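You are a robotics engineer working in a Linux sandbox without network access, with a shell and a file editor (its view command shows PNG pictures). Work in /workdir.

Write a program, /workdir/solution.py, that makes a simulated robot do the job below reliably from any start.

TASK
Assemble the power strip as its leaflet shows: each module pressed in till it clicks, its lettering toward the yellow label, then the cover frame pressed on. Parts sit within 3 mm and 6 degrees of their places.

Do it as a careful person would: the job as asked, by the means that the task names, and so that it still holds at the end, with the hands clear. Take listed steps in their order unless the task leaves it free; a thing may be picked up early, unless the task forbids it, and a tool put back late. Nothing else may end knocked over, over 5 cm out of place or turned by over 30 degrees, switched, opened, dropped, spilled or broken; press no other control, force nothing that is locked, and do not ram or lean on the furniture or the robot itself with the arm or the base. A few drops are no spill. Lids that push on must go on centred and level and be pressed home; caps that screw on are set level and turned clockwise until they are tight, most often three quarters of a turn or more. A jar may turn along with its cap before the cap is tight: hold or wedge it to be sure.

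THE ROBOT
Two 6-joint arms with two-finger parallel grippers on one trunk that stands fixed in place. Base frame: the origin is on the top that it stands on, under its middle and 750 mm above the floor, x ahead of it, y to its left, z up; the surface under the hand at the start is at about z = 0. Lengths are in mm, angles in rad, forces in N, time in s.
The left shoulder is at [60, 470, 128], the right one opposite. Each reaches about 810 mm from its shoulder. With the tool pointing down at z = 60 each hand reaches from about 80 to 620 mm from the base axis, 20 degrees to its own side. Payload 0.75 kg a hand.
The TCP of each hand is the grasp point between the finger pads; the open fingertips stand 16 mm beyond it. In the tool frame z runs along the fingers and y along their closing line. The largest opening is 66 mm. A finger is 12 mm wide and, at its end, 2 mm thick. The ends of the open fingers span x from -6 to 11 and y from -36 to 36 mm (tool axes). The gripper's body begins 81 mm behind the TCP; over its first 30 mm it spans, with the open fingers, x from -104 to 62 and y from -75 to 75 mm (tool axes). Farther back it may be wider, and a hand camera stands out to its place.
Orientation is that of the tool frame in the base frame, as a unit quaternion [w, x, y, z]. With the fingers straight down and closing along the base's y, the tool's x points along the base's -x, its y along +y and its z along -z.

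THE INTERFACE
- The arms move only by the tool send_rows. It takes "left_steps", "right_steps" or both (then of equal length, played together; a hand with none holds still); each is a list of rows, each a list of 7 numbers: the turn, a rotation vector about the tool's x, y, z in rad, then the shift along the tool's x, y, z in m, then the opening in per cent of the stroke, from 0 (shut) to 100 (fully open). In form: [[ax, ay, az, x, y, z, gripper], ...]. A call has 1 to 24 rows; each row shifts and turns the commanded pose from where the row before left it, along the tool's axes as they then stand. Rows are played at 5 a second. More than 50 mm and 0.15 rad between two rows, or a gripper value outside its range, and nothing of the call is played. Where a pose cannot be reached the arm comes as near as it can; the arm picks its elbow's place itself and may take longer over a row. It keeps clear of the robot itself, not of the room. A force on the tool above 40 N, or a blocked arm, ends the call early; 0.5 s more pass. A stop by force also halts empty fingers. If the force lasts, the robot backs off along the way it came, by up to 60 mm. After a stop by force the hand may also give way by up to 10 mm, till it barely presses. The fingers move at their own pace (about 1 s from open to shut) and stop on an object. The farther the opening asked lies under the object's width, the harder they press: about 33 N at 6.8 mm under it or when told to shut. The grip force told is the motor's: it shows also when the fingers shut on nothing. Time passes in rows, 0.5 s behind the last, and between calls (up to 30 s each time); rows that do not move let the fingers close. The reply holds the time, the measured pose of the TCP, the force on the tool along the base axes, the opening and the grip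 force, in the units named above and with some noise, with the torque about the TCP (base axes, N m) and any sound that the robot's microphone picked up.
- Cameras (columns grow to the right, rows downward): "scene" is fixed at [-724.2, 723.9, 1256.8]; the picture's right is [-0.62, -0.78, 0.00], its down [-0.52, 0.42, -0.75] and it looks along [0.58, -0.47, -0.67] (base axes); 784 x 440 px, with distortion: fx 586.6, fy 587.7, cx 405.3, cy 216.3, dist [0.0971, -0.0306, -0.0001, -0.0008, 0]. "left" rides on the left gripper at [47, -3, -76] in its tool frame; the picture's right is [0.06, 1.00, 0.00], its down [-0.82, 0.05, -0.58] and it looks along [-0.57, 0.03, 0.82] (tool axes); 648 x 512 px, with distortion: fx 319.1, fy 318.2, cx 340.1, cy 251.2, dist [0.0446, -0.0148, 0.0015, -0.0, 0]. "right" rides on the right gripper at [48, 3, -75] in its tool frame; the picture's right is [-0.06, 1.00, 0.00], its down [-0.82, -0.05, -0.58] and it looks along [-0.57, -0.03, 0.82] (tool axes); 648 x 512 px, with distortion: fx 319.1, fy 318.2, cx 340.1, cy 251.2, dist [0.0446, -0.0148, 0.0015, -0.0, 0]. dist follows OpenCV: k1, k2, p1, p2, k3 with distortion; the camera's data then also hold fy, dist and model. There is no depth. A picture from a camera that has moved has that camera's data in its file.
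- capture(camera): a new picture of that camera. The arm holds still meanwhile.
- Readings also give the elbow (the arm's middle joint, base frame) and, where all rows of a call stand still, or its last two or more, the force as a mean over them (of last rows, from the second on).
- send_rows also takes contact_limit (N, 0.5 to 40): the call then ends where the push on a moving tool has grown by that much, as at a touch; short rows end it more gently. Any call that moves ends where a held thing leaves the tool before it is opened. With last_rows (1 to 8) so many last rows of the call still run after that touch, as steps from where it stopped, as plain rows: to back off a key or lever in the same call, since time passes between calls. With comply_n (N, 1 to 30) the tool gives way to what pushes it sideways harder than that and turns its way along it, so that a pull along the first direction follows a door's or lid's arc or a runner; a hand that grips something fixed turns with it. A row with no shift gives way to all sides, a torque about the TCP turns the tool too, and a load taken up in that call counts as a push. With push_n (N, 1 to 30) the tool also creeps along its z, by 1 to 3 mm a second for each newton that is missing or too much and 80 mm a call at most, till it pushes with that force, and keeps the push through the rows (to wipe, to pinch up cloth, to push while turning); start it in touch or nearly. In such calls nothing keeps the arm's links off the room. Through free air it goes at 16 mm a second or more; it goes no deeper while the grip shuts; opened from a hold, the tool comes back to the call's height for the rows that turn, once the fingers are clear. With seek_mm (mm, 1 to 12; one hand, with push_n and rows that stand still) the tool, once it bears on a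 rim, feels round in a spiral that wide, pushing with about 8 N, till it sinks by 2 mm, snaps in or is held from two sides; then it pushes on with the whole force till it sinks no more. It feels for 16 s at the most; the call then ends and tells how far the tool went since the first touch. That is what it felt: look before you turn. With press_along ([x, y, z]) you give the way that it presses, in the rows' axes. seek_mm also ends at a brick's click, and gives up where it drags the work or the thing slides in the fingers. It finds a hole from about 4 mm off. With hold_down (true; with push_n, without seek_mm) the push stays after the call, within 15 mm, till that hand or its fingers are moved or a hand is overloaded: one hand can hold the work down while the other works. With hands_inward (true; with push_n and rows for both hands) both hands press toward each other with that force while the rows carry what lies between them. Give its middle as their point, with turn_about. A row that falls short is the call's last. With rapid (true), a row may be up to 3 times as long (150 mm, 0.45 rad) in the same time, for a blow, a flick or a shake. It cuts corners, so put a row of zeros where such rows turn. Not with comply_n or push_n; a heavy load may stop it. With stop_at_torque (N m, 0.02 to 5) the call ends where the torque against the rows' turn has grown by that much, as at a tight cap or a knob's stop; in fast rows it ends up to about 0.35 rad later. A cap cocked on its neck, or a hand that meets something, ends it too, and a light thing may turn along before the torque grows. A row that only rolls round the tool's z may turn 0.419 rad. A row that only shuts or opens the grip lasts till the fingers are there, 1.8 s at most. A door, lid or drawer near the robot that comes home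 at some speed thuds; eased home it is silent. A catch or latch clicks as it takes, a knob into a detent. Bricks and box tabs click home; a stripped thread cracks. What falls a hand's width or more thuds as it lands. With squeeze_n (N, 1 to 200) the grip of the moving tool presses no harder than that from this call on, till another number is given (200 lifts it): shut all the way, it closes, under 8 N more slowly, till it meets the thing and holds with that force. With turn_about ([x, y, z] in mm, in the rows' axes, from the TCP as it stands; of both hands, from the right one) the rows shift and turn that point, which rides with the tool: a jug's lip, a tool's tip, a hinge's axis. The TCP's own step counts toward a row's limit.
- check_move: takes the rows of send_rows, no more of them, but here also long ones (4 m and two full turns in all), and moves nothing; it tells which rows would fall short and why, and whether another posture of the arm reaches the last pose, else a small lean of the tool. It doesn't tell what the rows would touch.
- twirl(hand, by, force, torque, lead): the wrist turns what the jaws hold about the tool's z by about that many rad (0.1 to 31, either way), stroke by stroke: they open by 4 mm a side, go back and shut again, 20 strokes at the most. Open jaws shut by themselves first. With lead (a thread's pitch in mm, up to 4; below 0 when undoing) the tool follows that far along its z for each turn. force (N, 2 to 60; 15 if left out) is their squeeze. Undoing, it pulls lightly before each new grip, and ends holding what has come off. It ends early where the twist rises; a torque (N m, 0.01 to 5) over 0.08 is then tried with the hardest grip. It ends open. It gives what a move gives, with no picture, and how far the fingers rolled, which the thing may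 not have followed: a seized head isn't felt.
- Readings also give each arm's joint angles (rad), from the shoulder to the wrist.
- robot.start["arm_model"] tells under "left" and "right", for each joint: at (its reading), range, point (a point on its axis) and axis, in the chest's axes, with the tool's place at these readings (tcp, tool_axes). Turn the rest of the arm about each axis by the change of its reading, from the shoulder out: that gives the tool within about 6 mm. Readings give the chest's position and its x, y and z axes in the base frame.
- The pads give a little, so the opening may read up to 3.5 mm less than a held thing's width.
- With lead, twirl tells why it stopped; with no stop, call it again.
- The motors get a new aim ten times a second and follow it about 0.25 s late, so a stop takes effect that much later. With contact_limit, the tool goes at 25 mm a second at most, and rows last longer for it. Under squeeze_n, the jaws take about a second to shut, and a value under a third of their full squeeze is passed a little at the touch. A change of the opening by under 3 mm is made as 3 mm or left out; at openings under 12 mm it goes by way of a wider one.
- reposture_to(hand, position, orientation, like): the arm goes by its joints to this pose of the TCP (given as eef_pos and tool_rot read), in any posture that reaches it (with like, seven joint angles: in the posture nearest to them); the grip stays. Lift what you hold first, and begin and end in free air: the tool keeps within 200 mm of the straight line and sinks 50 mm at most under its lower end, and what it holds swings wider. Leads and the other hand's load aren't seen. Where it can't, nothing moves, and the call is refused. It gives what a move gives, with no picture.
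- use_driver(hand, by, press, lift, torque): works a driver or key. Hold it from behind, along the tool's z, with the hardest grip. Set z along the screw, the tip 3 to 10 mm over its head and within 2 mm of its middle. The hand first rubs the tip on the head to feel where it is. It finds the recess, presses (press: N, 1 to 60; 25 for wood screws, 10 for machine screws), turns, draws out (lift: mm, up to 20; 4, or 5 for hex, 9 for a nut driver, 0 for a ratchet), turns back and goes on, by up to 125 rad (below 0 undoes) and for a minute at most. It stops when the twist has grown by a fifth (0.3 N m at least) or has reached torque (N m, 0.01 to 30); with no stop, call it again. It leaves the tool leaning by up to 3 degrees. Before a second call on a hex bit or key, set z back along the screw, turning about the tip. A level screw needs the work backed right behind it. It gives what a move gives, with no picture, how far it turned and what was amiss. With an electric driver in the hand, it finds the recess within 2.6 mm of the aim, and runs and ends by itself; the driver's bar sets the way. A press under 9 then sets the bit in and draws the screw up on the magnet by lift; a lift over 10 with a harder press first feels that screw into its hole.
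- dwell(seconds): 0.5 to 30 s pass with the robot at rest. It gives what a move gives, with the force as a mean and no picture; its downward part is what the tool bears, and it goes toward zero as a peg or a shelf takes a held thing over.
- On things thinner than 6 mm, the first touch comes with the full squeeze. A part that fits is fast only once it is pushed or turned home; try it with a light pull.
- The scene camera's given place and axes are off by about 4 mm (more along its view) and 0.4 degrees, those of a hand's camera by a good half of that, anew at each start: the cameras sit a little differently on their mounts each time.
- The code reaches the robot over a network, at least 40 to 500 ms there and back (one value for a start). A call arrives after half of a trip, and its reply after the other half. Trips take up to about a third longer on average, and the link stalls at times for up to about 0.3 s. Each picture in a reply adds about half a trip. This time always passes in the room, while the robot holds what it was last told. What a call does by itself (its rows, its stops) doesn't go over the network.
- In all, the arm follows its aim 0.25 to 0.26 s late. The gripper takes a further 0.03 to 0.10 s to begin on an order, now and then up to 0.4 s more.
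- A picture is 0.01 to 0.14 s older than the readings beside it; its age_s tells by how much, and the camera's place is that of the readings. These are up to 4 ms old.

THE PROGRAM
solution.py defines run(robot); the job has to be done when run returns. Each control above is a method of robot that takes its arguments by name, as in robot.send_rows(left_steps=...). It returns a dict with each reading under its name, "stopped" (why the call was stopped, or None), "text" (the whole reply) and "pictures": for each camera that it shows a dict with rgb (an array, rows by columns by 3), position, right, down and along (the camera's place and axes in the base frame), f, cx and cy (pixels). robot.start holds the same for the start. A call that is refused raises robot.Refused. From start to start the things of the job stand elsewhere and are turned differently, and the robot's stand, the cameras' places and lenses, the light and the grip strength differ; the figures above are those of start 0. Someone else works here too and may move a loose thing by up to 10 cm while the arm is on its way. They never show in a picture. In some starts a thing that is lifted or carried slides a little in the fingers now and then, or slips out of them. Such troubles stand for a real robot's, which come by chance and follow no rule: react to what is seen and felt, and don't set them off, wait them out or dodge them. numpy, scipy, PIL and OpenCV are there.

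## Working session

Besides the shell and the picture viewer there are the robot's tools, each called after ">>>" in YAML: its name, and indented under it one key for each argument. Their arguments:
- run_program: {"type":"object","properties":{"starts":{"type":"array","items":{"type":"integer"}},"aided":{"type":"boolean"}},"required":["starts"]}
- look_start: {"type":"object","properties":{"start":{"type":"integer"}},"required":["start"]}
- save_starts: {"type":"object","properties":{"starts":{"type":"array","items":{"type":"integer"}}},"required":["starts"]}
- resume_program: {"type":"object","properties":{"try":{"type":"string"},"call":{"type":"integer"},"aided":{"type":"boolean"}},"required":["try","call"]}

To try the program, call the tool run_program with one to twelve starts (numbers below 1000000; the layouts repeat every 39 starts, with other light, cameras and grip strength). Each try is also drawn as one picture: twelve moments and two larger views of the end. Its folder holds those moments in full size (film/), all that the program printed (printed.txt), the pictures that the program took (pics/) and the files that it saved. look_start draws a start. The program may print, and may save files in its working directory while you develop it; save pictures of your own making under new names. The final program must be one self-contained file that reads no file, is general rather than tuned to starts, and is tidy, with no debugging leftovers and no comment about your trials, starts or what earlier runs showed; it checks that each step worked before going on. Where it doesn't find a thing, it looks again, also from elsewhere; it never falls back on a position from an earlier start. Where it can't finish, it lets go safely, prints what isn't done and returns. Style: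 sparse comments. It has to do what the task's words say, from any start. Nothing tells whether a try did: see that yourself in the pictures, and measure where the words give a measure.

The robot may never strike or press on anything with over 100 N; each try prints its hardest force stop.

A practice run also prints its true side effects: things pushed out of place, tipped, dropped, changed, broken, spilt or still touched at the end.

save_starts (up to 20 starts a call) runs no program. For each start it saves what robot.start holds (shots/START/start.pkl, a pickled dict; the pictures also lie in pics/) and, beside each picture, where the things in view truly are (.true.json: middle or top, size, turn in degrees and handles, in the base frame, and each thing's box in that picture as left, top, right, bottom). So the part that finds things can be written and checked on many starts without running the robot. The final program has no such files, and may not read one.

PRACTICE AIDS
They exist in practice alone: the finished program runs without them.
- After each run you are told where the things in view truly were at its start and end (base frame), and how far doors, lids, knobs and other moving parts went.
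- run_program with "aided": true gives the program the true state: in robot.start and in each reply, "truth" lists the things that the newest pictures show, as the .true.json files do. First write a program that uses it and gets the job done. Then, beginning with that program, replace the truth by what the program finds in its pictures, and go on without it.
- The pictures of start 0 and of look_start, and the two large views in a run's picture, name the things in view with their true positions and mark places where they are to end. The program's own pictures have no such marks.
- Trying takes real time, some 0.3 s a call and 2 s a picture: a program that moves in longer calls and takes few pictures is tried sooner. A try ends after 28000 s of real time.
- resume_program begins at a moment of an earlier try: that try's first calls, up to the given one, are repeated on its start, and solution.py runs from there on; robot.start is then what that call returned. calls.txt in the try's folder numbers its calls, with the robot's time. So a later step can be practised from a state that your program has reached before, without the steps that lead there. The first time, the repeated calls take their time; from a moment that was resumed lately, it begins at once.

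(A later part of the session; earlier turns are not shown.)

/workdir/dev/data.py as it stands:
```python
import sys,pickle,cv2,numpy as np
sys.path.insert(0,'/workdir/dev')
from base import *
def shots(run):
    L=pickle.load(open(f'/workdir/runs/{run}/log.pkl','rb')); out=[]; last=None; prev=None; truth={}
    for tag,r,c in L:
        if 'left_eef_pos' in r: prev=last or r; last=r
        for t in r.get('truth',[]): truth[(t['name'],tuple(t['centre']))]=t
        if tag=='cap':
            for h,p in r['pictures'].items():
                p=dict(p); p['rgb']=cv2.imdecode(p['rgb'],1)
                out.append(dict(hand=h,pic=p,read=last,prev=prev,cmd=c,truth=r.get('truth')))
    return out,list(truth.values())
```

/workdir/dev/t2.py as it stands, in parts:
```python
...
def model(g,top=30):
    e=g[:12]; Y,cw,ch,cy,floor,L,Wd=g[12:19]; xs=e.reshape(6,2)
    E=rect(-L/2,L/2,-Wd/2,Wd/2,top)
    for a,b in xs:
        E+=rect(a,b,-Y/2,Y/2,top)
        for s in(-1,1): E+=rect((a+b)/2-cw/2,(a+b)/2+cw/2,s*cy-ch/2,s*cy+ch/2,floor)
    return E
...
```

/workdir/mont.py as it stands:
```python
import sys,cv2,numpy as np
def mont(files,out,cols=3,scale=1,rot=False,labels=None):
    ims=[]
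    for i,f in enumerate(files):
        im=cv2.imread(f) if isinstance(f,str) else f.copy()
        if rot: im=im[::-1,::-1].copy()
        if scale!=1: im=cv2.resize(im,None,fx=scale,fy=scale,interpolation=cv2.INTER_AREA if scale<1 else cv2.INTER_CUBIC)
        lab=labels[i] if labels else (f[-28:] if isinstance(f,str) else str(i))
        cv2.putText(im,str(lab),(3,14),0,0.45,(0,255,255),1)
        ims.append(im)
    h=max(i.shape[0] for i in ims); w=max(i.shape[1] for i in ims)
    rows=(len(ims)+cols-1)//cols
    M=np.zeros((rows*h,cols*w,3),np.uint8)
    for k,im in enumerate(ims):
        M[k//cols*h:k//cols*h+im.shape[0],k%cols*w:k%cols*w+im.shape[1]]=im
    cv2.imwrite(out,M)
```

```bash
cd /workdir
mkdir -p src; cat > src/a_geom.py <<'E'
"""Assemble the modular power strip: sockets, charger, data modules, then the cover frame.

The hand cameras fit edge models to the parts. Those fits also calibrate the arms' joint offsets
as the work goes on. Lengths are in mm; poses are 4x4 matrices.
"""
import itertools

import cv2
import numpy as np

# The leaflet's layout in the housing's frame. The yellow label and the lettering face -y.
BAYS = [('white', -94.0), ('white', -48.0), ('orange', -2.0), ('white', 44.0), ('blue', 79.5), ('blue', 104.5)]
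ORDER = ['white', 'orange', 'blue']
SIZE = {'white': (42, 42, 26), 'orange': (42, 42, 26), 'blue': (21, 42, 26),
        'housing': (248, 58, 30), 'cover': (248, 58, 12)}
PLAY, BAY_DEPTH = 0.7, 14.0
# Marks on a module's face: x0, x1, y0, y1, shade, whether its edges are sharp.
MARKS = {'white': [(-7.4, -5.2, -7.5, 0.5, -1, True), (5.2, 7.4, -7.5, 0.5, -1, True),
                   (-2.3, 2.3, 7.7, 12.3, -1, False), (-13, 13, -16.5, -12, -0.25, False)],
         'orange': [(-6.5, 6.5, -2.5, 2.5, -1, True), (-6.5, 6.5, 7.5, 12.5, -1, True),
                    (-8.5, 8.5, -16.5, -12, 0.6, False)],
         'blue': [(-6, 6, 2, 11, -1, True), (-8.5, 8.5, -16.5, -12, 0.8, False)]}
LEAFLET_WIDTH, LEAFLET_HEIGHT, LEAFLET_LEAN, LEAFLET_DEPTH = 420.0, 265.0, 134.0, 193.0

# A finger's outline in the tool frame (y from the pad outward): the tip's corners and two edges.
FINGER = np.array([[8.2, 0.6, 17.6], [-1.7, 0.1, 16.3], [-25.2, 6.6, -48.6], [17.9, 21.8, -31.0]])
TIP = np.array([3.0, 0.0, 16.5])
STROKE = 66.0
EYE = np.eye(4)


class Failed(Exception):
    """A step did not work; the caller may try again."""


def pose(rotation=None, position=(0, 0, 0)):
    T = np.eye(4)
    if rotation is not None:
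        T[:3, :3] = rotation
    T[:3, 3] = position
    return T


def shift(x, y, z):
    return pose(None, (x, y, z))


def from_vec(v):
    return pose(cv2.Rodrigues(np.array(v[:3], float))[0], v[3:])


def to_vec(T):
    return np.r_[cv2.Rodrigues(T[:3, :3].copy())[0].ravel(), T[:3, 3]]


def turn(axis, degrees):
    return from_vec(np.eye(6)['xyz'.index(axis)] * np.radians(degrees))


def inv(T):
    return pose(T[:3, :3].T, -T[:3, :3].T @ T[:3, 3])


def apply(T, points):
    return np.asarray(points) @ T[:3, :3].T + T[:3, 3]


def adjoint(T):
    A = np.kron(np.eye(2), T[:3, :3])
    A[3:, :3] = np.cross(T[:3, 3], T[:3, :3].T).T
    return A


def quaternion_pose(q, position):
    q = np.array(q, float) / np.linalg.norm(q)
    K = np.cross(q[1:], np.eye(3)).T
    return pose(np.eye(3) + 2 * q[0] * K + 2 * K @ K, position)


def angle(T):
    return np.degrees(np.arccos(np.clip((np.trace(T[:3, :3]) - 1) / 2, -1, 1)))


def distance(A, B):
    return np.linalg.norm(A[:3, 3] - B[:3, 3])


def raised(T, height):
    return shift(0, 0, height) @ T


def up_axis(T):
    return int(np.argmax(abs(T[2, :3])))


def levelled(T):
    """The nearest pose that has one of its axes vertical."""
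    k = up_axis(T)
    correction = from_vec(np.r_[np.cross(T[:3, k] * np.sign(T[2, k]), [0, 0, 1]), 0, 0, 0])
    R = correction[:3, :3] @ T[:3, :3]
    return pose(R, T[:3, 3])


def pointing_down(x, y, z, yaw, tilt=0.0):
    """A tool pose; yaw 0 has the camera on the -x side, and a positive tilt lifts the camera."""
    return shift(x, y, z) @ turn('z', yaw) @ turn('y', 180 + tilt)


def corners(size):
    return np.array(list(itertools.product((-0.5, 0.5), repeat=3))) * size


def spread(degrees, mm):
    return np.diag(np.r_[np.radians(np.ones(3) * degrees), np.ones(3) * mm] ** 2)

E
cat > src/b_model.py <<'E'

class Model:
    """Points along a part's edges. An edge is (from, to, normal, other normal, role, darker side)."""

    def __init__(self, edges, step, solids=()):
        rows = []
        for a, b, n1, n2, role, dark in edges:
            a, b = np.array(a, float), np.array(b, float)
            length = np.linalg.norm(b - a)
            n = max(1, int((length - 1.5) / step))
            for t in 0.75 + (np.arange(n) + 0.5) / n * (length - 1.5):
                rows.append([a + (b - a) * t / length, (b - a) / length, n1, n2, dark, [role == 'outline'] * 3])
        self.points, self.along, self.n1, self.n2, self.dark, role = np.array(rows, float).transpose(1, 0, 2)
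        self.outline = role[:, 0] > 0
        self.step = step
        self.solids = np.array(solids, float).reshape(-1, 2, 3)

    def facing(self, eye):
        sight = eye - self.points
        sight /= np.linalg.norm(sight, axis=1)[:, None]
        a, b = (sight * self.n1).sum(1), (sight * self.n2).sum(1)
        shown = np.where(self.outline, (a > 0) != (b > 0), np.maximum(a, b) > 0.15)
        return shown & ~behind(eye, self.points, self.solids)


def behind(eye, points, boxes):
    """Which points one of the boxes (low corner, high corner) hides from the eye."""
    d = (eye - points)[:, None] + 1e-9
    a = (boxes[:, 0] + 0.15 - points[:, None]) / d
    b = (boxes[:, 1] - 0.15 - points[:, None]) / d
    near, far = np.minimum(a, b).max(2), np.maximum(a, b).min(2)
    return ((near < far) & (far > 0) & (near < 1)).any(1)


UP, NONE = (0, 0, 1), (0, 0, 0)
SIDES = np.array([(0, -1, 0), (1, 0, 0), (0, 1, 0), (-1, 0, 0)], float)


def ring(x0, x1, y0, y1, z):
    return np.array([(x0, y0, z), (x1, y0, z), (x1, y1, z), (x0, y1, z)], float)


def ring_edges(ring_, shade=0):
    return [(ring_[i], ring_[(i + 1) % 4], UP, UP, 'crease', SIDES[i] * shade) for i in range(4)]


def module_rings(kind, bottom=2.0, top=0.7):
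    x, y, z = np.array(SIZE[kind]) / 2
    return [ring(c - x, x - c, c - y, y - c, h) for c, h in ((bottom, -z), (0, bottom - z), (0, z - top), (top, z))]


def module_model(kind, marked):
    """A chamfered box; without marks it is the same whichever way up it lies."""
    rings = module_rings(kind) if marked else module_rings(kind, 1.0, 1.0)
    edges = []
    for i, j in ((0, 1), (1, 2), (2, 3), (3, 0)):
        normals = [[-np.array(UP), (SIDES[s] - UP) * 0.707, SIDES[s], (SIDES[s] + UP) * 0.707, UP] for s in (i, j)]
        edges += [(r[i], r[j], normals[0][k], normals[0][k + 1], 'outline', NONE) for k, r in enumerate(rings)]
        edges.append((rings[1][j], rings[2][j], SIDES[i], SIDES[j], 'outline', NONE))
    for x0, x1, y0, y1, shade, sharp in MARKS[kind] if marked else ():
        if sharp:
            edges += ring_edges(ring(x0, x1, y0, y1, SIZE[kind][2] / 2), shade)
    return Model(edges, 1.5)


def strip_model(kind):
    """The housing or the cover: a bar with one opening per module."""
    x, y, z = np.array(SIZE[kind]) / 2
    inner = SIZE['white'][1] / 2 + PLAY
    spans = [(c - SIZE[k][0] / 2 - PLAY, c + SIZE[k][0] / 2 + PLAY) for k, c in BAYS]
    walls = np.r_[-x, np.ravel(spans), x].reshape(-1, 2)
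    solids = [((a, -y, -z), (b, y, z)) for a, b in walls] + [((-x, -y, -z), (x, -inner, z)), ((-x, inner, -z), (x, y, z))]
    edges = ring_edges(ring(-x, x, -y, y, z))
    for a, b in spans:
        edges += ring_edges(ring(a, b, -inner, inner, z))
    if kind == 'housing':
        floor = z - BAY_DEPTH
        solids.append(((-x, -y, -z), (x, y, floor)))
        for (_, c), side in itertools.product(BAYS, (-9, 9)):
            edges += ring_edges(ring(c - 6.15, c + 6.15, side - 1.65, side + 1.65, floor + 0.55), 1)
    return Model(edges, 2.5, solids)


def finger_outline(gap, side):
    return (FINGER + [0, gap / 2, 0]) * [1, side, 1]


def finger_model(gap):
    edges = []
    for side in (-1, 1):
        f = finger_outline(gap, side)
        edges += [(f[a], f[b], (1, 0, -1), (1, 0, -1), 'crease', (f.mean(0) - f[a]) / 30)
                  for a, b in ((0, 1), (1, 2), (0, 3))]
    return Model(edges, 1.5)


MODELS = {kind: module_model(kind, True) for kind in ORDER}
MODELS.update({kind: strip_model(kind) for kind in ('housing', 'cover')})
BLANKS = {kind: module_model(kind, False) for kind in ORDER}

E
cat > src/c_view.py <<'E'

class Fit:
    """A part's pose in the camera's frame, its information matrix and the share of edges found."""

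    def __init__(self, seen, information, quality, count):
        self.seen, self.information, self.quality, self.count = seen, information, quality, count


class View:
    def __init__(self, picture):
        self.rgb = np.asarray(picture['rgb'])
        self.focal = np.array([picture['f'], picture.get('fy', picture['f'])], float)
        self.centre = np.array([picture['cx'], picture['cy']], float)
        self.dist = np.array(picture.get('dist', np.zeros(5)), float)
        u, _, v = np.linalg.svd(np.c_[picture['right'], picture['down'], picture['along']])
        self.read = pose(u @ v, picture['position'])
        self.height, self.width = self.rgb.shape[:2]
        self.image = cv2.GaussianBlur(np.sqrt(self.rgb.astype(np.float32) / 255 + 0.02), (0, 0), 0.7)
        self.noise = np.median(np.linalg.norm(np.diff(self.image[::4], axis=1), axis=2))
        self.mask = np.zeros((self.height, self.width), np.uint8)

    def project(self, points):
        xy = points[..., :2] / np.maximum(points[..., 2:], 1)
        x, y = xy[..., 0], xy[..., 1]
        r = np.minimum(x * x + y * y, 2.2)
        k1, k2, p1, p2, k3 = self.dist
        g = 1 + r * (k1 + r * (k2 + r * k3))
        return np.stack([x * g + 2 * p1 * x * y + p2 * (r + 2 * x * x),
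                         y * g + p1 * (r + 2 * y * y) + 2 * p2 * x * y], -1) * self.focal + self.centre

    def rays(self, pixels):
        flat = (np.array(pixels, float).reshape(-1, 1, 2) - self.centre) / self.focal
        flat = cv2.undistortPoints(flat, np.eye(3), self.dist).reshape(-1, 2)
        return np.c_[flat, np.ones(len(flat))]

    def onto_plane(self, camera, pixels, height):
        d = self.rays(pixels) @ camera[:3, :3].T
        return camera[:3, 3] + d * ((height - camera[2, 3]) / np.minimum(d[:, 2], -0.02))[:, None]

    @staticmethod
    def sample(image, pixels):
        grid = pixels.astype(np.float32).reshape(len(pixels), -1, 2)
        values = cv2.remap(image, grid, None, cv2.INTER_LINEAR, borderMode=cv2.BORDER_REPLICATE)
        return values.reshape(pixels.shape[:-1] + image.shape[2:])

    def shows(self, points):
        """Which points (camera frame) lie in the picture and clear of the fingers."""
        p = self.project(points)
        limit = np.array([self.width - 1, self.height - 1])
        inside = ((p > 3) & (p < limit - 3)).all(-1) & (points[..., 2] > 20)
        p = np.clip(p, 0, limit).astype(int)
        return inside & (self.mask[p[..., 1], p[..., 0]] == 0)

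    def mask_fingers(self, tool, gap):
        for side in (-1, 1):
            f = finger_outline(gap, side)
            near, far, far_end, near_end = self.project(apply(tool, f))
            outline = [near, far, far_end, far + (far_end - far) * 3, (self.centre[0] + side * 900, 1200),
                       near + (near_end - near) * 4, near_end]
            cv2.fillPoly(self.mask, [np.round(outline).astype(np.int32)], 1)
        self.mask = cv2.dilate(self.mask, np.ones((9, 9), np.uint8))

    def visible(self, model, seen, others):
        """others: boxes (pose in the camera's frame, size) that may hide the model."""
        points = apply(seen, model.points)
        ok = model.facing(inv(seen)[:3, 3]) & self.shows(points)
        for box, size in others:
            half = np.array(size) / 2
            ok &= ~behind(inv(box)[:3, 3], apply(inv(box), points), np.array([[-half, half]]))
        return np.flatnonzero(ok)

    def profiles(self, model, seen, index, reach):
        """Edge strength across each model point, in steps of half a pixel."""
        points = model.points[index]
        at = self.project(apply(seen, points))
        along = self.project(apply(seen, points + model.along[index])) - at
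        density = np.minimum(np.linalg.norm(along, axis=1) * model.step / 4, 1)
        along /= np.linalg.norm(along, axis=1)[:, None] + 1e-9
        normal = np.c_[-along[:, 1], along[:, 0]]
        darker = np.sign(((self.project(apply(seen, points + model.dark[index])) - at) * normal).sum(1))
        offsets = np.arange(-reach - 1, reach + 1.1, 0.5)
        grid = (at[:, None, None] + offsets[:, None, None] * normal[:, None, None]
                + np.array([-1.5, 0, 1.5])[:, None] * along[:, None, None])
        line = self.sample(self.image, grid).mean(2)
        step = line[:, 2:] - line[:, :-2]
        strength = np.linalg.norm(step, axis=2) * (step.sum(2) * darker[:, None] <= 0)
        return at, normal, offsets[1:-1], strength, density

    def jacobian(self, seen, points, normal):
        p = apply(seen, points)
        n = normal * self.focal / p[:, 2:]
        g = np.c_[n, -(n * p[:, :2]).sum(1) / p[:, 2]] @ seen[:3, :3]
        return np.c_[np.cross(points, g), g]

    def search(self, model, seen, others, reach, axis):
        """The best of a grid of shifts, turns about one of the model's axes, and distances."""
        index = self.visible(model, seen, others)
        if len(index) < 12:
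            return seen
        index = index[::1 + len(index) // 200]
        at, normal, offsets, strength, _ = self.profiles(model, seen, index, reach + 10)
        around = cv2.blur(strength, (15, 1))
        score = cv2.blur(strength / (strength + around + 2 * self.noise + 0.005), (3, 1))
        pivot = model.points[index].mean(0)
        J = self.jacobian(seen, model.points[index], normal) @ adjoint(shift(*pivot))
        centre = apply(seen, pivot)
        moves = np.zeros((6, 4))
        moves[3:, :3] = seen[:3, :3].T @ np.c_[np.eye(3)[:, :2] * centre[2] / self.focal, centre]
        moves[axis, 3] = 1
        moves[:, 2:] /= np.percentile(abs(J @ moves[:, 2:]), 90, axis=0) + 1e-6
        slide, bend = np.arange(-reach, reach + 0.1, 1 + reach // 12), np.linspace(-1, 1, 5) * min(reach / 2, 5)
        grid = np.stack(np.meshgrid(slide, slide, bend, bend), -1).reshape(-1, 4).astype(np.float32)
        column = np.rint((grid @ (J @ moves).T.astype(np.float32) - offsets[0]) * 2).astype(np.int32)
        total = score[np.arange(len(index)), np.clip(column, 0, len(offsets) - 1)].mean(1)
        best = grid[np.argmax(total - 0.01 * (grid ** 2).sum(1) / reach ** 2)]
        return seen @ shift(*pivot) @ from_vec(moves @ best) @ shift(*-pivot)

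    def track(self, model, seen, covariance, reach=0, others=(), axis=2):
        """Fit the model's edges, starting up to reach pixels away from them."""
        start, prior = seen, np.linalg.inv(covariance)
        if reach:
            seen = self.search(model, seen, others, reach, axis)
        for radius in (4, 3, 2, 2):
            index = self.visible(model, seen, others)
            if len(index) < 12:
                return Fit(seen, np.zeros((6, 6)), 0.0, len(index))
            at, normal, offsets, strength, density = self.profiles(model, seen, index, radius)
            left, middle, right = strength[:, :-2], strength[:, 1:-1], strength[:, 2:]
            merit = ((middle >= left) & (middle > right)) * np.sqrt(np.minimum(middle, 0.06)) \
                * np.exp(-(offsets[1:-1] / radius) ** 2)
            peak = np.arange(len(index)), merit.argmax(1)
            a, b, c = left[peak], middle[peak], right[peak]
            found = offsets[1:-1][peak[1]] + 0.25 * np.clip((a - c) / np.minimum(a - 2 * b + c, -1e-9), -1, 1)
            trust = np.clip((b - 1.5 * self.noise - 0.003) / 0.025, 0, 1) * (merit[peak] > 0)
            target, points, scale = at + found[:, None] * normal, model.points[index], radius / 4
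            for _ in range(3):
                error = ((target - self.project(apply(seen, points))) * normal).sum(1)
                J = self.jacobian(seen, points, normal)
                weight = 0.3 * density * trust / (scale ** 2 + error ** 2)
                information = J.T @ (J * weight[:, None])
                gradient = J.T @ (weight * error) - prior @ to_vec(inv(start) @ seen)
                seen = seen @ from_vec(np.linalg.solve(information + prior, gradient))
        return Fit(seen, information, np.mean((abs(error) < 1) & (trust > 0.1)), len(index))

    def face_match(self, kind, seen):
        """How well the module's face shows its marks there (0 to 1); None if that face is out of sight."""
        x, y, z = np.array(SIZE[kind]) / 2
        gx, gy = np.meshgrid(np.arange(2 - x, x - 1.9, 0.5), np.arange(2 - y, y - 1.9, 0.5))
        points = apply(seen, np.stack([gx, gy, np.full_like(gx, z)], -1))
        centre, shown = apply(seen, (0, 0, z)), self.shows(points)
        mm_per_pixel = centre[2] / self.focal[0]
        slant = -centre @ seen[:3, 2] / np.linalg.norm(centre)
        if slant < 0.25 or mm_per_pixel / slant > 2.5 or shown.mean() < 0.75:
            return None
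        marks = np.zeros(gx.shape, np.float32)
        for x0, x1, y0, y1, shade, _ in MARKS[kind]:
            marks[(gx >= x0) & (gx <= x1) & (gy >= y0) & (gy <= y1)] = shade
        grey = self.sample(self.image, self.project(points)).mean(2)
        a, b = (cv2.GaussianBlur(m, (0, 0), s) - cv2.GaussianBlur(m, (0, 0), 12)
                for m, s in ((grey / grey.mean(), 2), (marks, np.hypot(2, 2.5 * mm_per_pixel / slant))))
        a, b = a[shown], b[shown]
        return float(np.mean(a * b) / (b.std() * np.hypot(a.std(), 0.02)))

E
cat > dev/lib.py <<'E'
import sys,glob,pickle
exec(''.join(open(f).read() for f in sorted(glob.glob('/workdir/src/[a-z]_*.py'))))
sys.path.insert(0,'/workdir'); sys.path.insert(0,'/workdir/dev')
from mont import mont
from data import shots
np.set_printoptions(precision=2,suppress=True,linewidth=170)
def bgr(v,s=1): return cv2.resize((255*(v.rgb[...,::-1]/255.)**.6).astype(np.uint8),None,fx=s,fy=s,interpolation=cv2.INTER_CUBIC)
def draw(v,model,seen,im=None,s=1,col=(0,0,255),others=()):
    if im is None: im=bgr(v,s)
    i=v.visible(model,seen,others)
    for x,y in (v.project(apply(seen,model.points[i]))+.5)*s-.5: cv2.circle(im,(int(round(x)),int(round(y))),1 if s>1.5 else 0,col,-1)
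    return im
def tpose(t):
    T=shift(*t['centre'])@turn('z',t['yaw'])
    return T@turn('y',90) if t['tilt'] else T
def kind(t):
    return {'st':'housing','wh':'white','or':'orange','bl':'blue','co':'cover','po':'leaflet'}.get(t['name'][:2])
E
cat > dev/t8.py <<'E'
from lib import *
S,_=shots('006_start4'); _,Tr=shots('005_start4'); out=[]
def rect(v,M,k):
    gx,gy=np.meshgrid(np.arange(-22,22,.1),np.arange(22,-22,-.1))
    im=v.sample(bgr(v),v.project(apply(M,np.stack([gx,gy,np.full_like(gx,13)],-1)))).copy()
    for g in range(-20,21,5):
        for a,b in (((220+g*10,0),(220+g*10,12)),((0,220-g*10),(12,220-g*10))): cv2.line(im,a,b,(0,0,255),1)
    for x0,x1,y0,y1,sh,sp in MARKS[k]: cv2.rectangle(im,(int(220+x0*10),int(220-y0*10)),(int(220+x1*10),int(220-y1*10)),(0,255,0),1)
    return im
for i,c in ((2,(317,180)),(3,(317,180)),(6,(314,-206)),(7,(314,-206)),(8,(159,-277)),(9,(159,-277))):
    s=S[i]; t=[t for t in Tr if tuple(t['centre'][:2])==c][0]; k=kind(t); v=View(s['pic']); h=s['hand']
    v.mask_fingers(inv(v.read)@quaternion_pose(s['read'][h+'_tool_rot'],s['read'][h+'_eef_pos']),60)
    best=None
    for W in ([tpose(t)] if k!='blue' else [tpose(t),shift(*t['centre'])@turn('z',t['yaw'])@turn('y',-90)]):
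        f=v.track(module_model(k,False),inv(v.read)@W,spread(3,20),reach=36,axis=up_axis(W))
        f=v.track(MODELS[k],f.seen,spread(3,20),reach=4,axis=up_axis(W)); m=v.face_match(k,f.seen)
        print(i,k,round(f.quality,2),f.count,m)
        if m is not None: out.append(rect(v,f.seen,k))
mont(out,'/workdir/v/a.png',cols=3)
E
cd dev; python3 t8.py
```

```text
2 blue 1.0 108 None
2 blue 0.95 132 0.7379927635192871
3 blue 1.0 104 None
3 blue 0.91 128 0.7515003085136414
6 orange 0.99 144 0.5649830102920532
7 orange 0.99 144 0.5087167620658875
8 white 0.9 128 0.8105447292327881
9 white 0.93 128 0.8381950855255127
```

View /workdir/v/a.png

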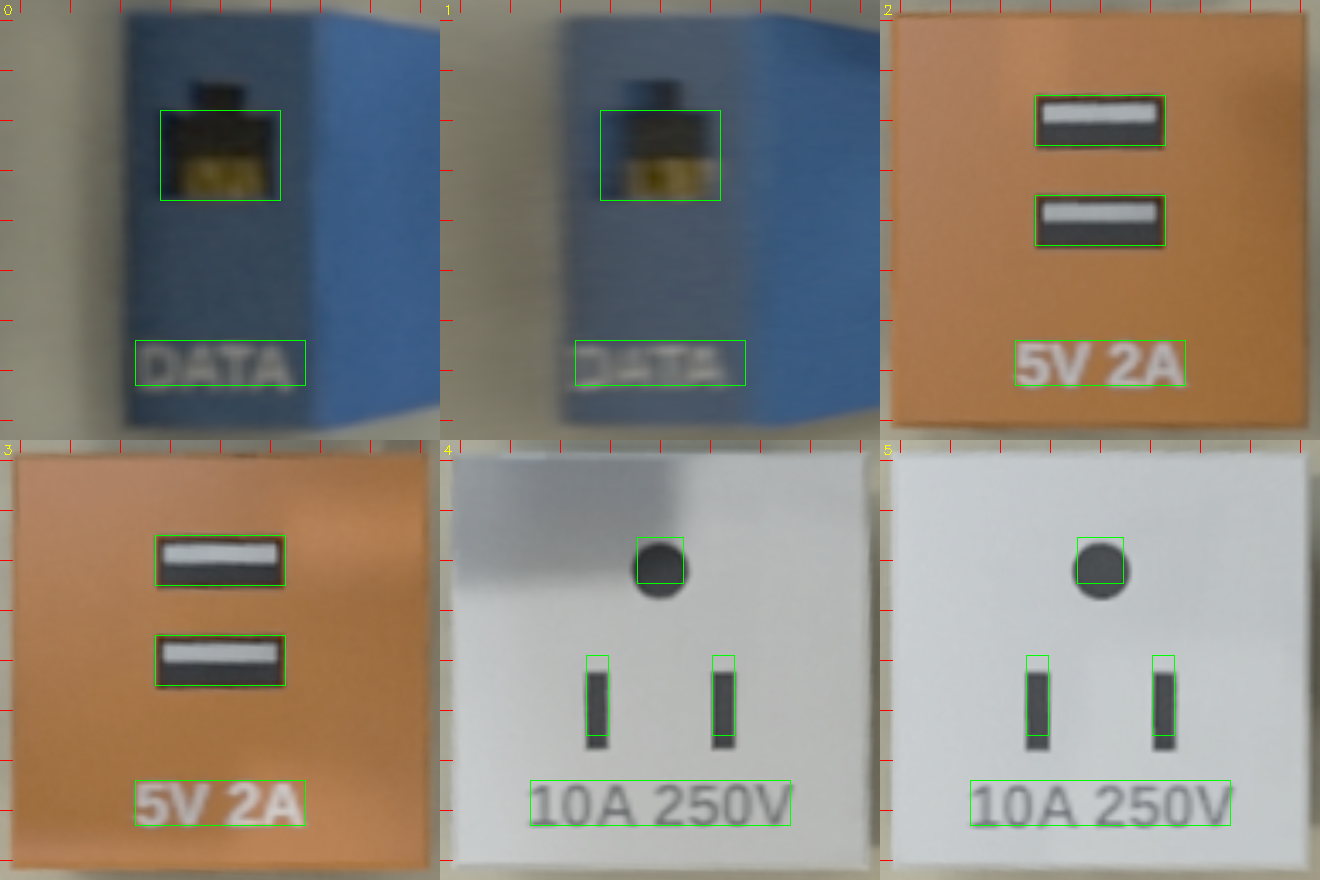

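```bash
cd /workdir; ls; ls src dev runs
```

```text
dev
mont.py
pics
runs
shots
solution.py
src
start0
tab.py
v
dev:
base.py
collect.py
data.py
ef.py
ex2.py
ex3.py
fit1.pkl
fit2.pkl
fit3.pkl
lib.py
t1.py
t2.py
t3.py
t4.py
t5.py
t6.py
t7.py
t8.py

runs:
002_start1
004_start4
005_start13
005_start17
005_start33
005_start4
006_start4
007_start0
007_start13
007_start2
007_start21
007_start25
007_start27
007_start5
007_start9

src:
a_geom.py
b_model.py
c_view.py
```

```bash
cd /workdir; cat src/a_geom.py src/b_model.py
```

```text
"""Assemble the modular power strip: sockets, charger, data modules, then the cover frame.

The hand cameras fit edge models to the parts. Those fits also calibrate the arms' joint offsets
as the work goes on. Lengths are in mm; poses are 4x4 matrices.
"""
import itertools

import cv2
import numpy as np

# The leaflet's layout in the housing's frame. The yellow label and the lettering face -y.
BAYS = [('white', -94.0), ('white', -48.0), ('orange', -2.0), ('white', 44.0), ('blue', 79.5), ('blue', 104.5)]
ORDER = ['white', 'orange', 'blue']
SIZE = {'white': (42, 42, 26), 'orange': (42, 42, 26), 'blue': (21, 42, 26),
        'housing': (248, 58, 30), 'cover': (248, 58, 12)}
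PLAY, BAY_DEPTH = 0.7, 14.0
# Marks on a module's face: x0, x1, y0, y1, shade, whether its edges are sharp.
MARKS = {'white': [(-7.4, -5.2, -7.5, 0.5, -1, True), (5.2, 7.4, -7.5, 0.5, -1, True),
                   (-2.3, 2.3, 7.7, 12.3, -1, False), (-13, 13, -16.5, -12, -0.25, False)],
         'orange': [(-6.5, 6.5, -2.5, 2.5, -1, True), (-6.5, 6.5, 7.5, 12.5, -1, True),
                    (-8.5, 8.5, -16.5, -12, 0.6, False)],
         'blue': [(-6, 6, 2, 11, -1, True), (-8.5, 8.5, -16.5, -12, 0.8, False)]}
LEAFLET_WIDTH, LEAFLET_HEIGHT, LEAFLET_LEAN, LEAFLET_DEPTH = 420.0, 265.0, 134.0, 193.0

# A finger's outline in the tool frame (y from the pad outward): the tip's corners and two edges.
FINGER = np.array([[8.2, 0.6, 17.6], [-1.7, 0.1, 16.3], [-25.2, 6.6, -48.6], [17.9, 21.8, -31.0]])
TIP = np.array([3.0, 0.0, 16.5])
STROKE = 66.0
EYE = np.eye(4)


class Failed(Exception):
    """A step did not work; the caller may try again."""


def pose(rotation=None, position=(0, 0, 0)):
    T = np.eye(4)
    if rotation is not None:
        T[:3, :3] = rotation
    T[:3, 3] = position
    return T


def shift(x, y, z):
    return pose(None, (x, y, z))


def from_vec(v):
    return pose(cv2.Rodrigues(np.array(v[:3], float))[0], v[3:])


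def to_vec(T):
    return np.r_[cv2.Rodrigues(T[:3, :3].copy())[0].ravel(), T[:3, 3]]


def turn(axis, degrees):
    return from_vec(np.eye(6)['xyz'.index(axis)] * np.radians(degrees))


def inv(T):
    return pose(T[:3, :3].T, -T[:3, :3].T @ T[:3, 3])


def apply(T, points):
    return np.asarray(points) @ T[:3, :3].T + T[:3, 3]


def adjoint(T):
    A = np.kron(np.eye(2), T[:3, :3])
    A[3:, :3] = np.cross(T[:3, 3], T[:3, :3].T).T
    return A


def quaternion_pose(q, position):
    q = np.array(q, float) / np.linalg.norm(q)
    K = np.cross(q[1:], np.eye(3)).T
    return pose(np.eye(3) + 2 * q[0] * K + 2 * K @ K, position)


def angle(T):
    return np.degrees(np.arccos(np.clip((np.trace(T[:3, :3]) - 1) / 2, -1, 1)))


def distance(A, B):
    return np.linalg.norm(A[:3, 3] - B[:3, 3])


def raised(T, height):
    return shift(0, 0, height) @ T


def up_axis(T):
    return int(np.argmax(abs(T[2, :3])))


def levelled(T):
    """The nearest pose that has one of its axes vertical."""
    k = up_axis(T)
    correction = from_vec(np.r_[np.cross(T[:3, k] * np.sign(T[2, k]), [0, 0, 1]), 0, 0, 0])
    R = correction[:3, :3] @ T[:3, :3]
    return pose(R, T[:3, 3])


def pointing_down(x, y, z, yaw, tilt=0.0):
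    """A tool pose; yaw 0 has the camera on the -x side, and a positive tilt lifts the camera."""
    return shift(x, y, z) @ turn('z', yaw) @ turn('y', 180 + tilt)


def corners(size):
    return np.array(list(itertools.product((-0.5, 0.5), repeat=3))) * size


def spread(degrees, mm):
    return np.diag(np.r_[np.radians(np.ones(3) * degrees), np.ones(3) * mm] ** 2)


class Model:
    """Points along a part's edges. An edge is (from, to, normal, other normal, role, darker side)."""

    def __init__(self, edges, step, solids=()):
        rows = []
        for a, b, n1, n2, role, dark in edges:
            a, b = np.array(a, float), np.array(b, float)
            length = np.linalg.norm(b - a)
            n = max(1, int((length - 1.5) / step))
            for t in 0.75 + (np.arange(n) + 0.5) / n * (length - 1.5):
                rows.append([a + (b - a) * t / length, (b - a) / length, n1, n2, dark, [role == 'outline'] * 3])
        self.points, self.along, self.n1, self.n2, self.dark, role = np.array(rows, float).transpose(1, 0, 2)
        self.outline = role[:, 0] > 0
        self.step = step
        self.solids = np.array(solids, float).reshape(-1, 2, 3)

    def facing(self, eye):
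        sight = eye - self.points
        sight /= np.linalg.norm(sight, axis=1)[:, None]
        a, b = (sight * self.n1).sum(1), (sight * self.n2).sum(1)
        shown = np.where(self.outline, (a > 0) != (b > 0), np.maximum(a, b) > 0.15)
        return shown & ~behind(eye, self.points, self.solids)


def behind(eye, points, boxes):
    """Which points one of the boxes (low corner, high corner) hides from the eye."""
    d = (eye - points)[:, None] + 1e-9
    a = (boxes[:, 0] + 0.15 - points[:, None]) / d
    b = (boxes[:, 1] - 0.15 - points[:, None]) / d
    near, far = np.minimum(a, b).max(2), np.maximum(a, b).min(2)
    return ((near < far) & (far > 0) & (near < 1)).any(1)


UP, NONE = (0, 0, 1), (0, 0, 0)
SIDES = np.array([(0, -1, 0), (1, 0, 0), (0, 1, 0), (-1, 0, 0)], float)


def ring(x0, x1, y0, y1, z):
    return np.array([(x0, y0, z), (x1, y0, z), (x1, y1, z), (x0, y1, z)], float)


def ring_edges(ring_, shade=0):
    return [(ring_[i], ring_[(i + 1) % 4], UP, UP, 'crease', SIDES[i] * shade) for i in range(4)]


def module_rings(kind, bottom=2.0, top=0.7):
    x, y, z = np.array(SIZE[kind]) / 2
    return [ring(c - x, x - c, c - y, y - c, h) for c, h in ((bottom, -z), (0, bottom - z), (0, z - top), (top, z))]


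def module_model(kind, marked):
    """A chamfered box; without marks it is the same whichever way up it lies."""
    rings = module_rings(kind) if marked else module_rings(kind, 1.0, 1.0)
    edges = []
    for i, j in ((0, 1), (1, 2), (2, 3), (3, 0)):
        normals = [[-np.array(UP), (SIDES[s] - UP) * 0.707, SIDES[s], (SIDES[s] + UP) * 0.707, UP] for s in (i, j)]
        edges += [(r[i], r[j], normals[0][k], normals[0][k + 1], 'outline', NONE) for k, r in enumerate(rings)]
        edges.append((rings[1][j], rings[2][j], SIDES[i], SIDES[j], 'outline', NONE))
    for x0, x1, y0, y1, shade, sharp in MARKS[kind] if marked else ():
        if sharp:
            edges += ring_edges(ring(x0, x1, y0, y1, SIZE[kind][2] / 2), shade)
    return Model(edges, 1.5)


def strip_model(kind):
    """The housing or the cover: a bar with one opening per module."""
    x, y, z = np.array(SIZE[kind]) / 2
    inner = SIZE['white'][1] / 2 + PLAY
    spans = [(c - SIZE[k][0] / 2 - PLAY, c + SIZE[k][0] / 2 + PLAY) for k, c in BAYS]
    walls = np.r_[-x, np.ravel(spans), x].reshape(-1, 2)
    solids = [((a, -y, -z), (b, y, z)) for a, b in walls] + [((-x, -y, -z), (x, -inner, z)), ((-x, inner, -z), (x, y, z))]
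    edges = ring_edges(ring(-x, x, -y, y, z))
    for a, b in spans:
        edges += ring_edges(ring(a, b, -inner, inner, z))
    if kind == 'housing':
        floor = z - BAY_DEPTH
        solids.append(((-x, -y, -z), (x, y, floor)))
        for (_, c), side in itertools.product(BAYS, (-9, 9)):
            edges += ring_edges(ring(c - 6.15, c + 6.15, side - 1.65, side + 1.65, floor + 0.55), 1)
    return Model(edges, 2.5, solids)


def finger_outline(gap, side):
    return (FINGER + [0, gap / 2, 0]) * [1, side, 1]


def finger_model(gap):
    edges = []
    for side in (-1, 1):
        f = finger_outline(gap, side)
        edges += [(f[a], f[b], (1, 0, -1), (1, 0, -1), 'crease', (f.mean(0) - f[a]) / 30)
                  for a, b in ((0, 1), (1, 2), (0, 3))]
    return Model(edges, 1.5)


MODELS = {kind: module_model(kind, True) for kind in ORDER}
MODELS.update({kind: strip_model(kind) for kind in ('housing', 'cover')})
BLANKS = {kind: module_model(kind, False) for kind in ORDER}
```

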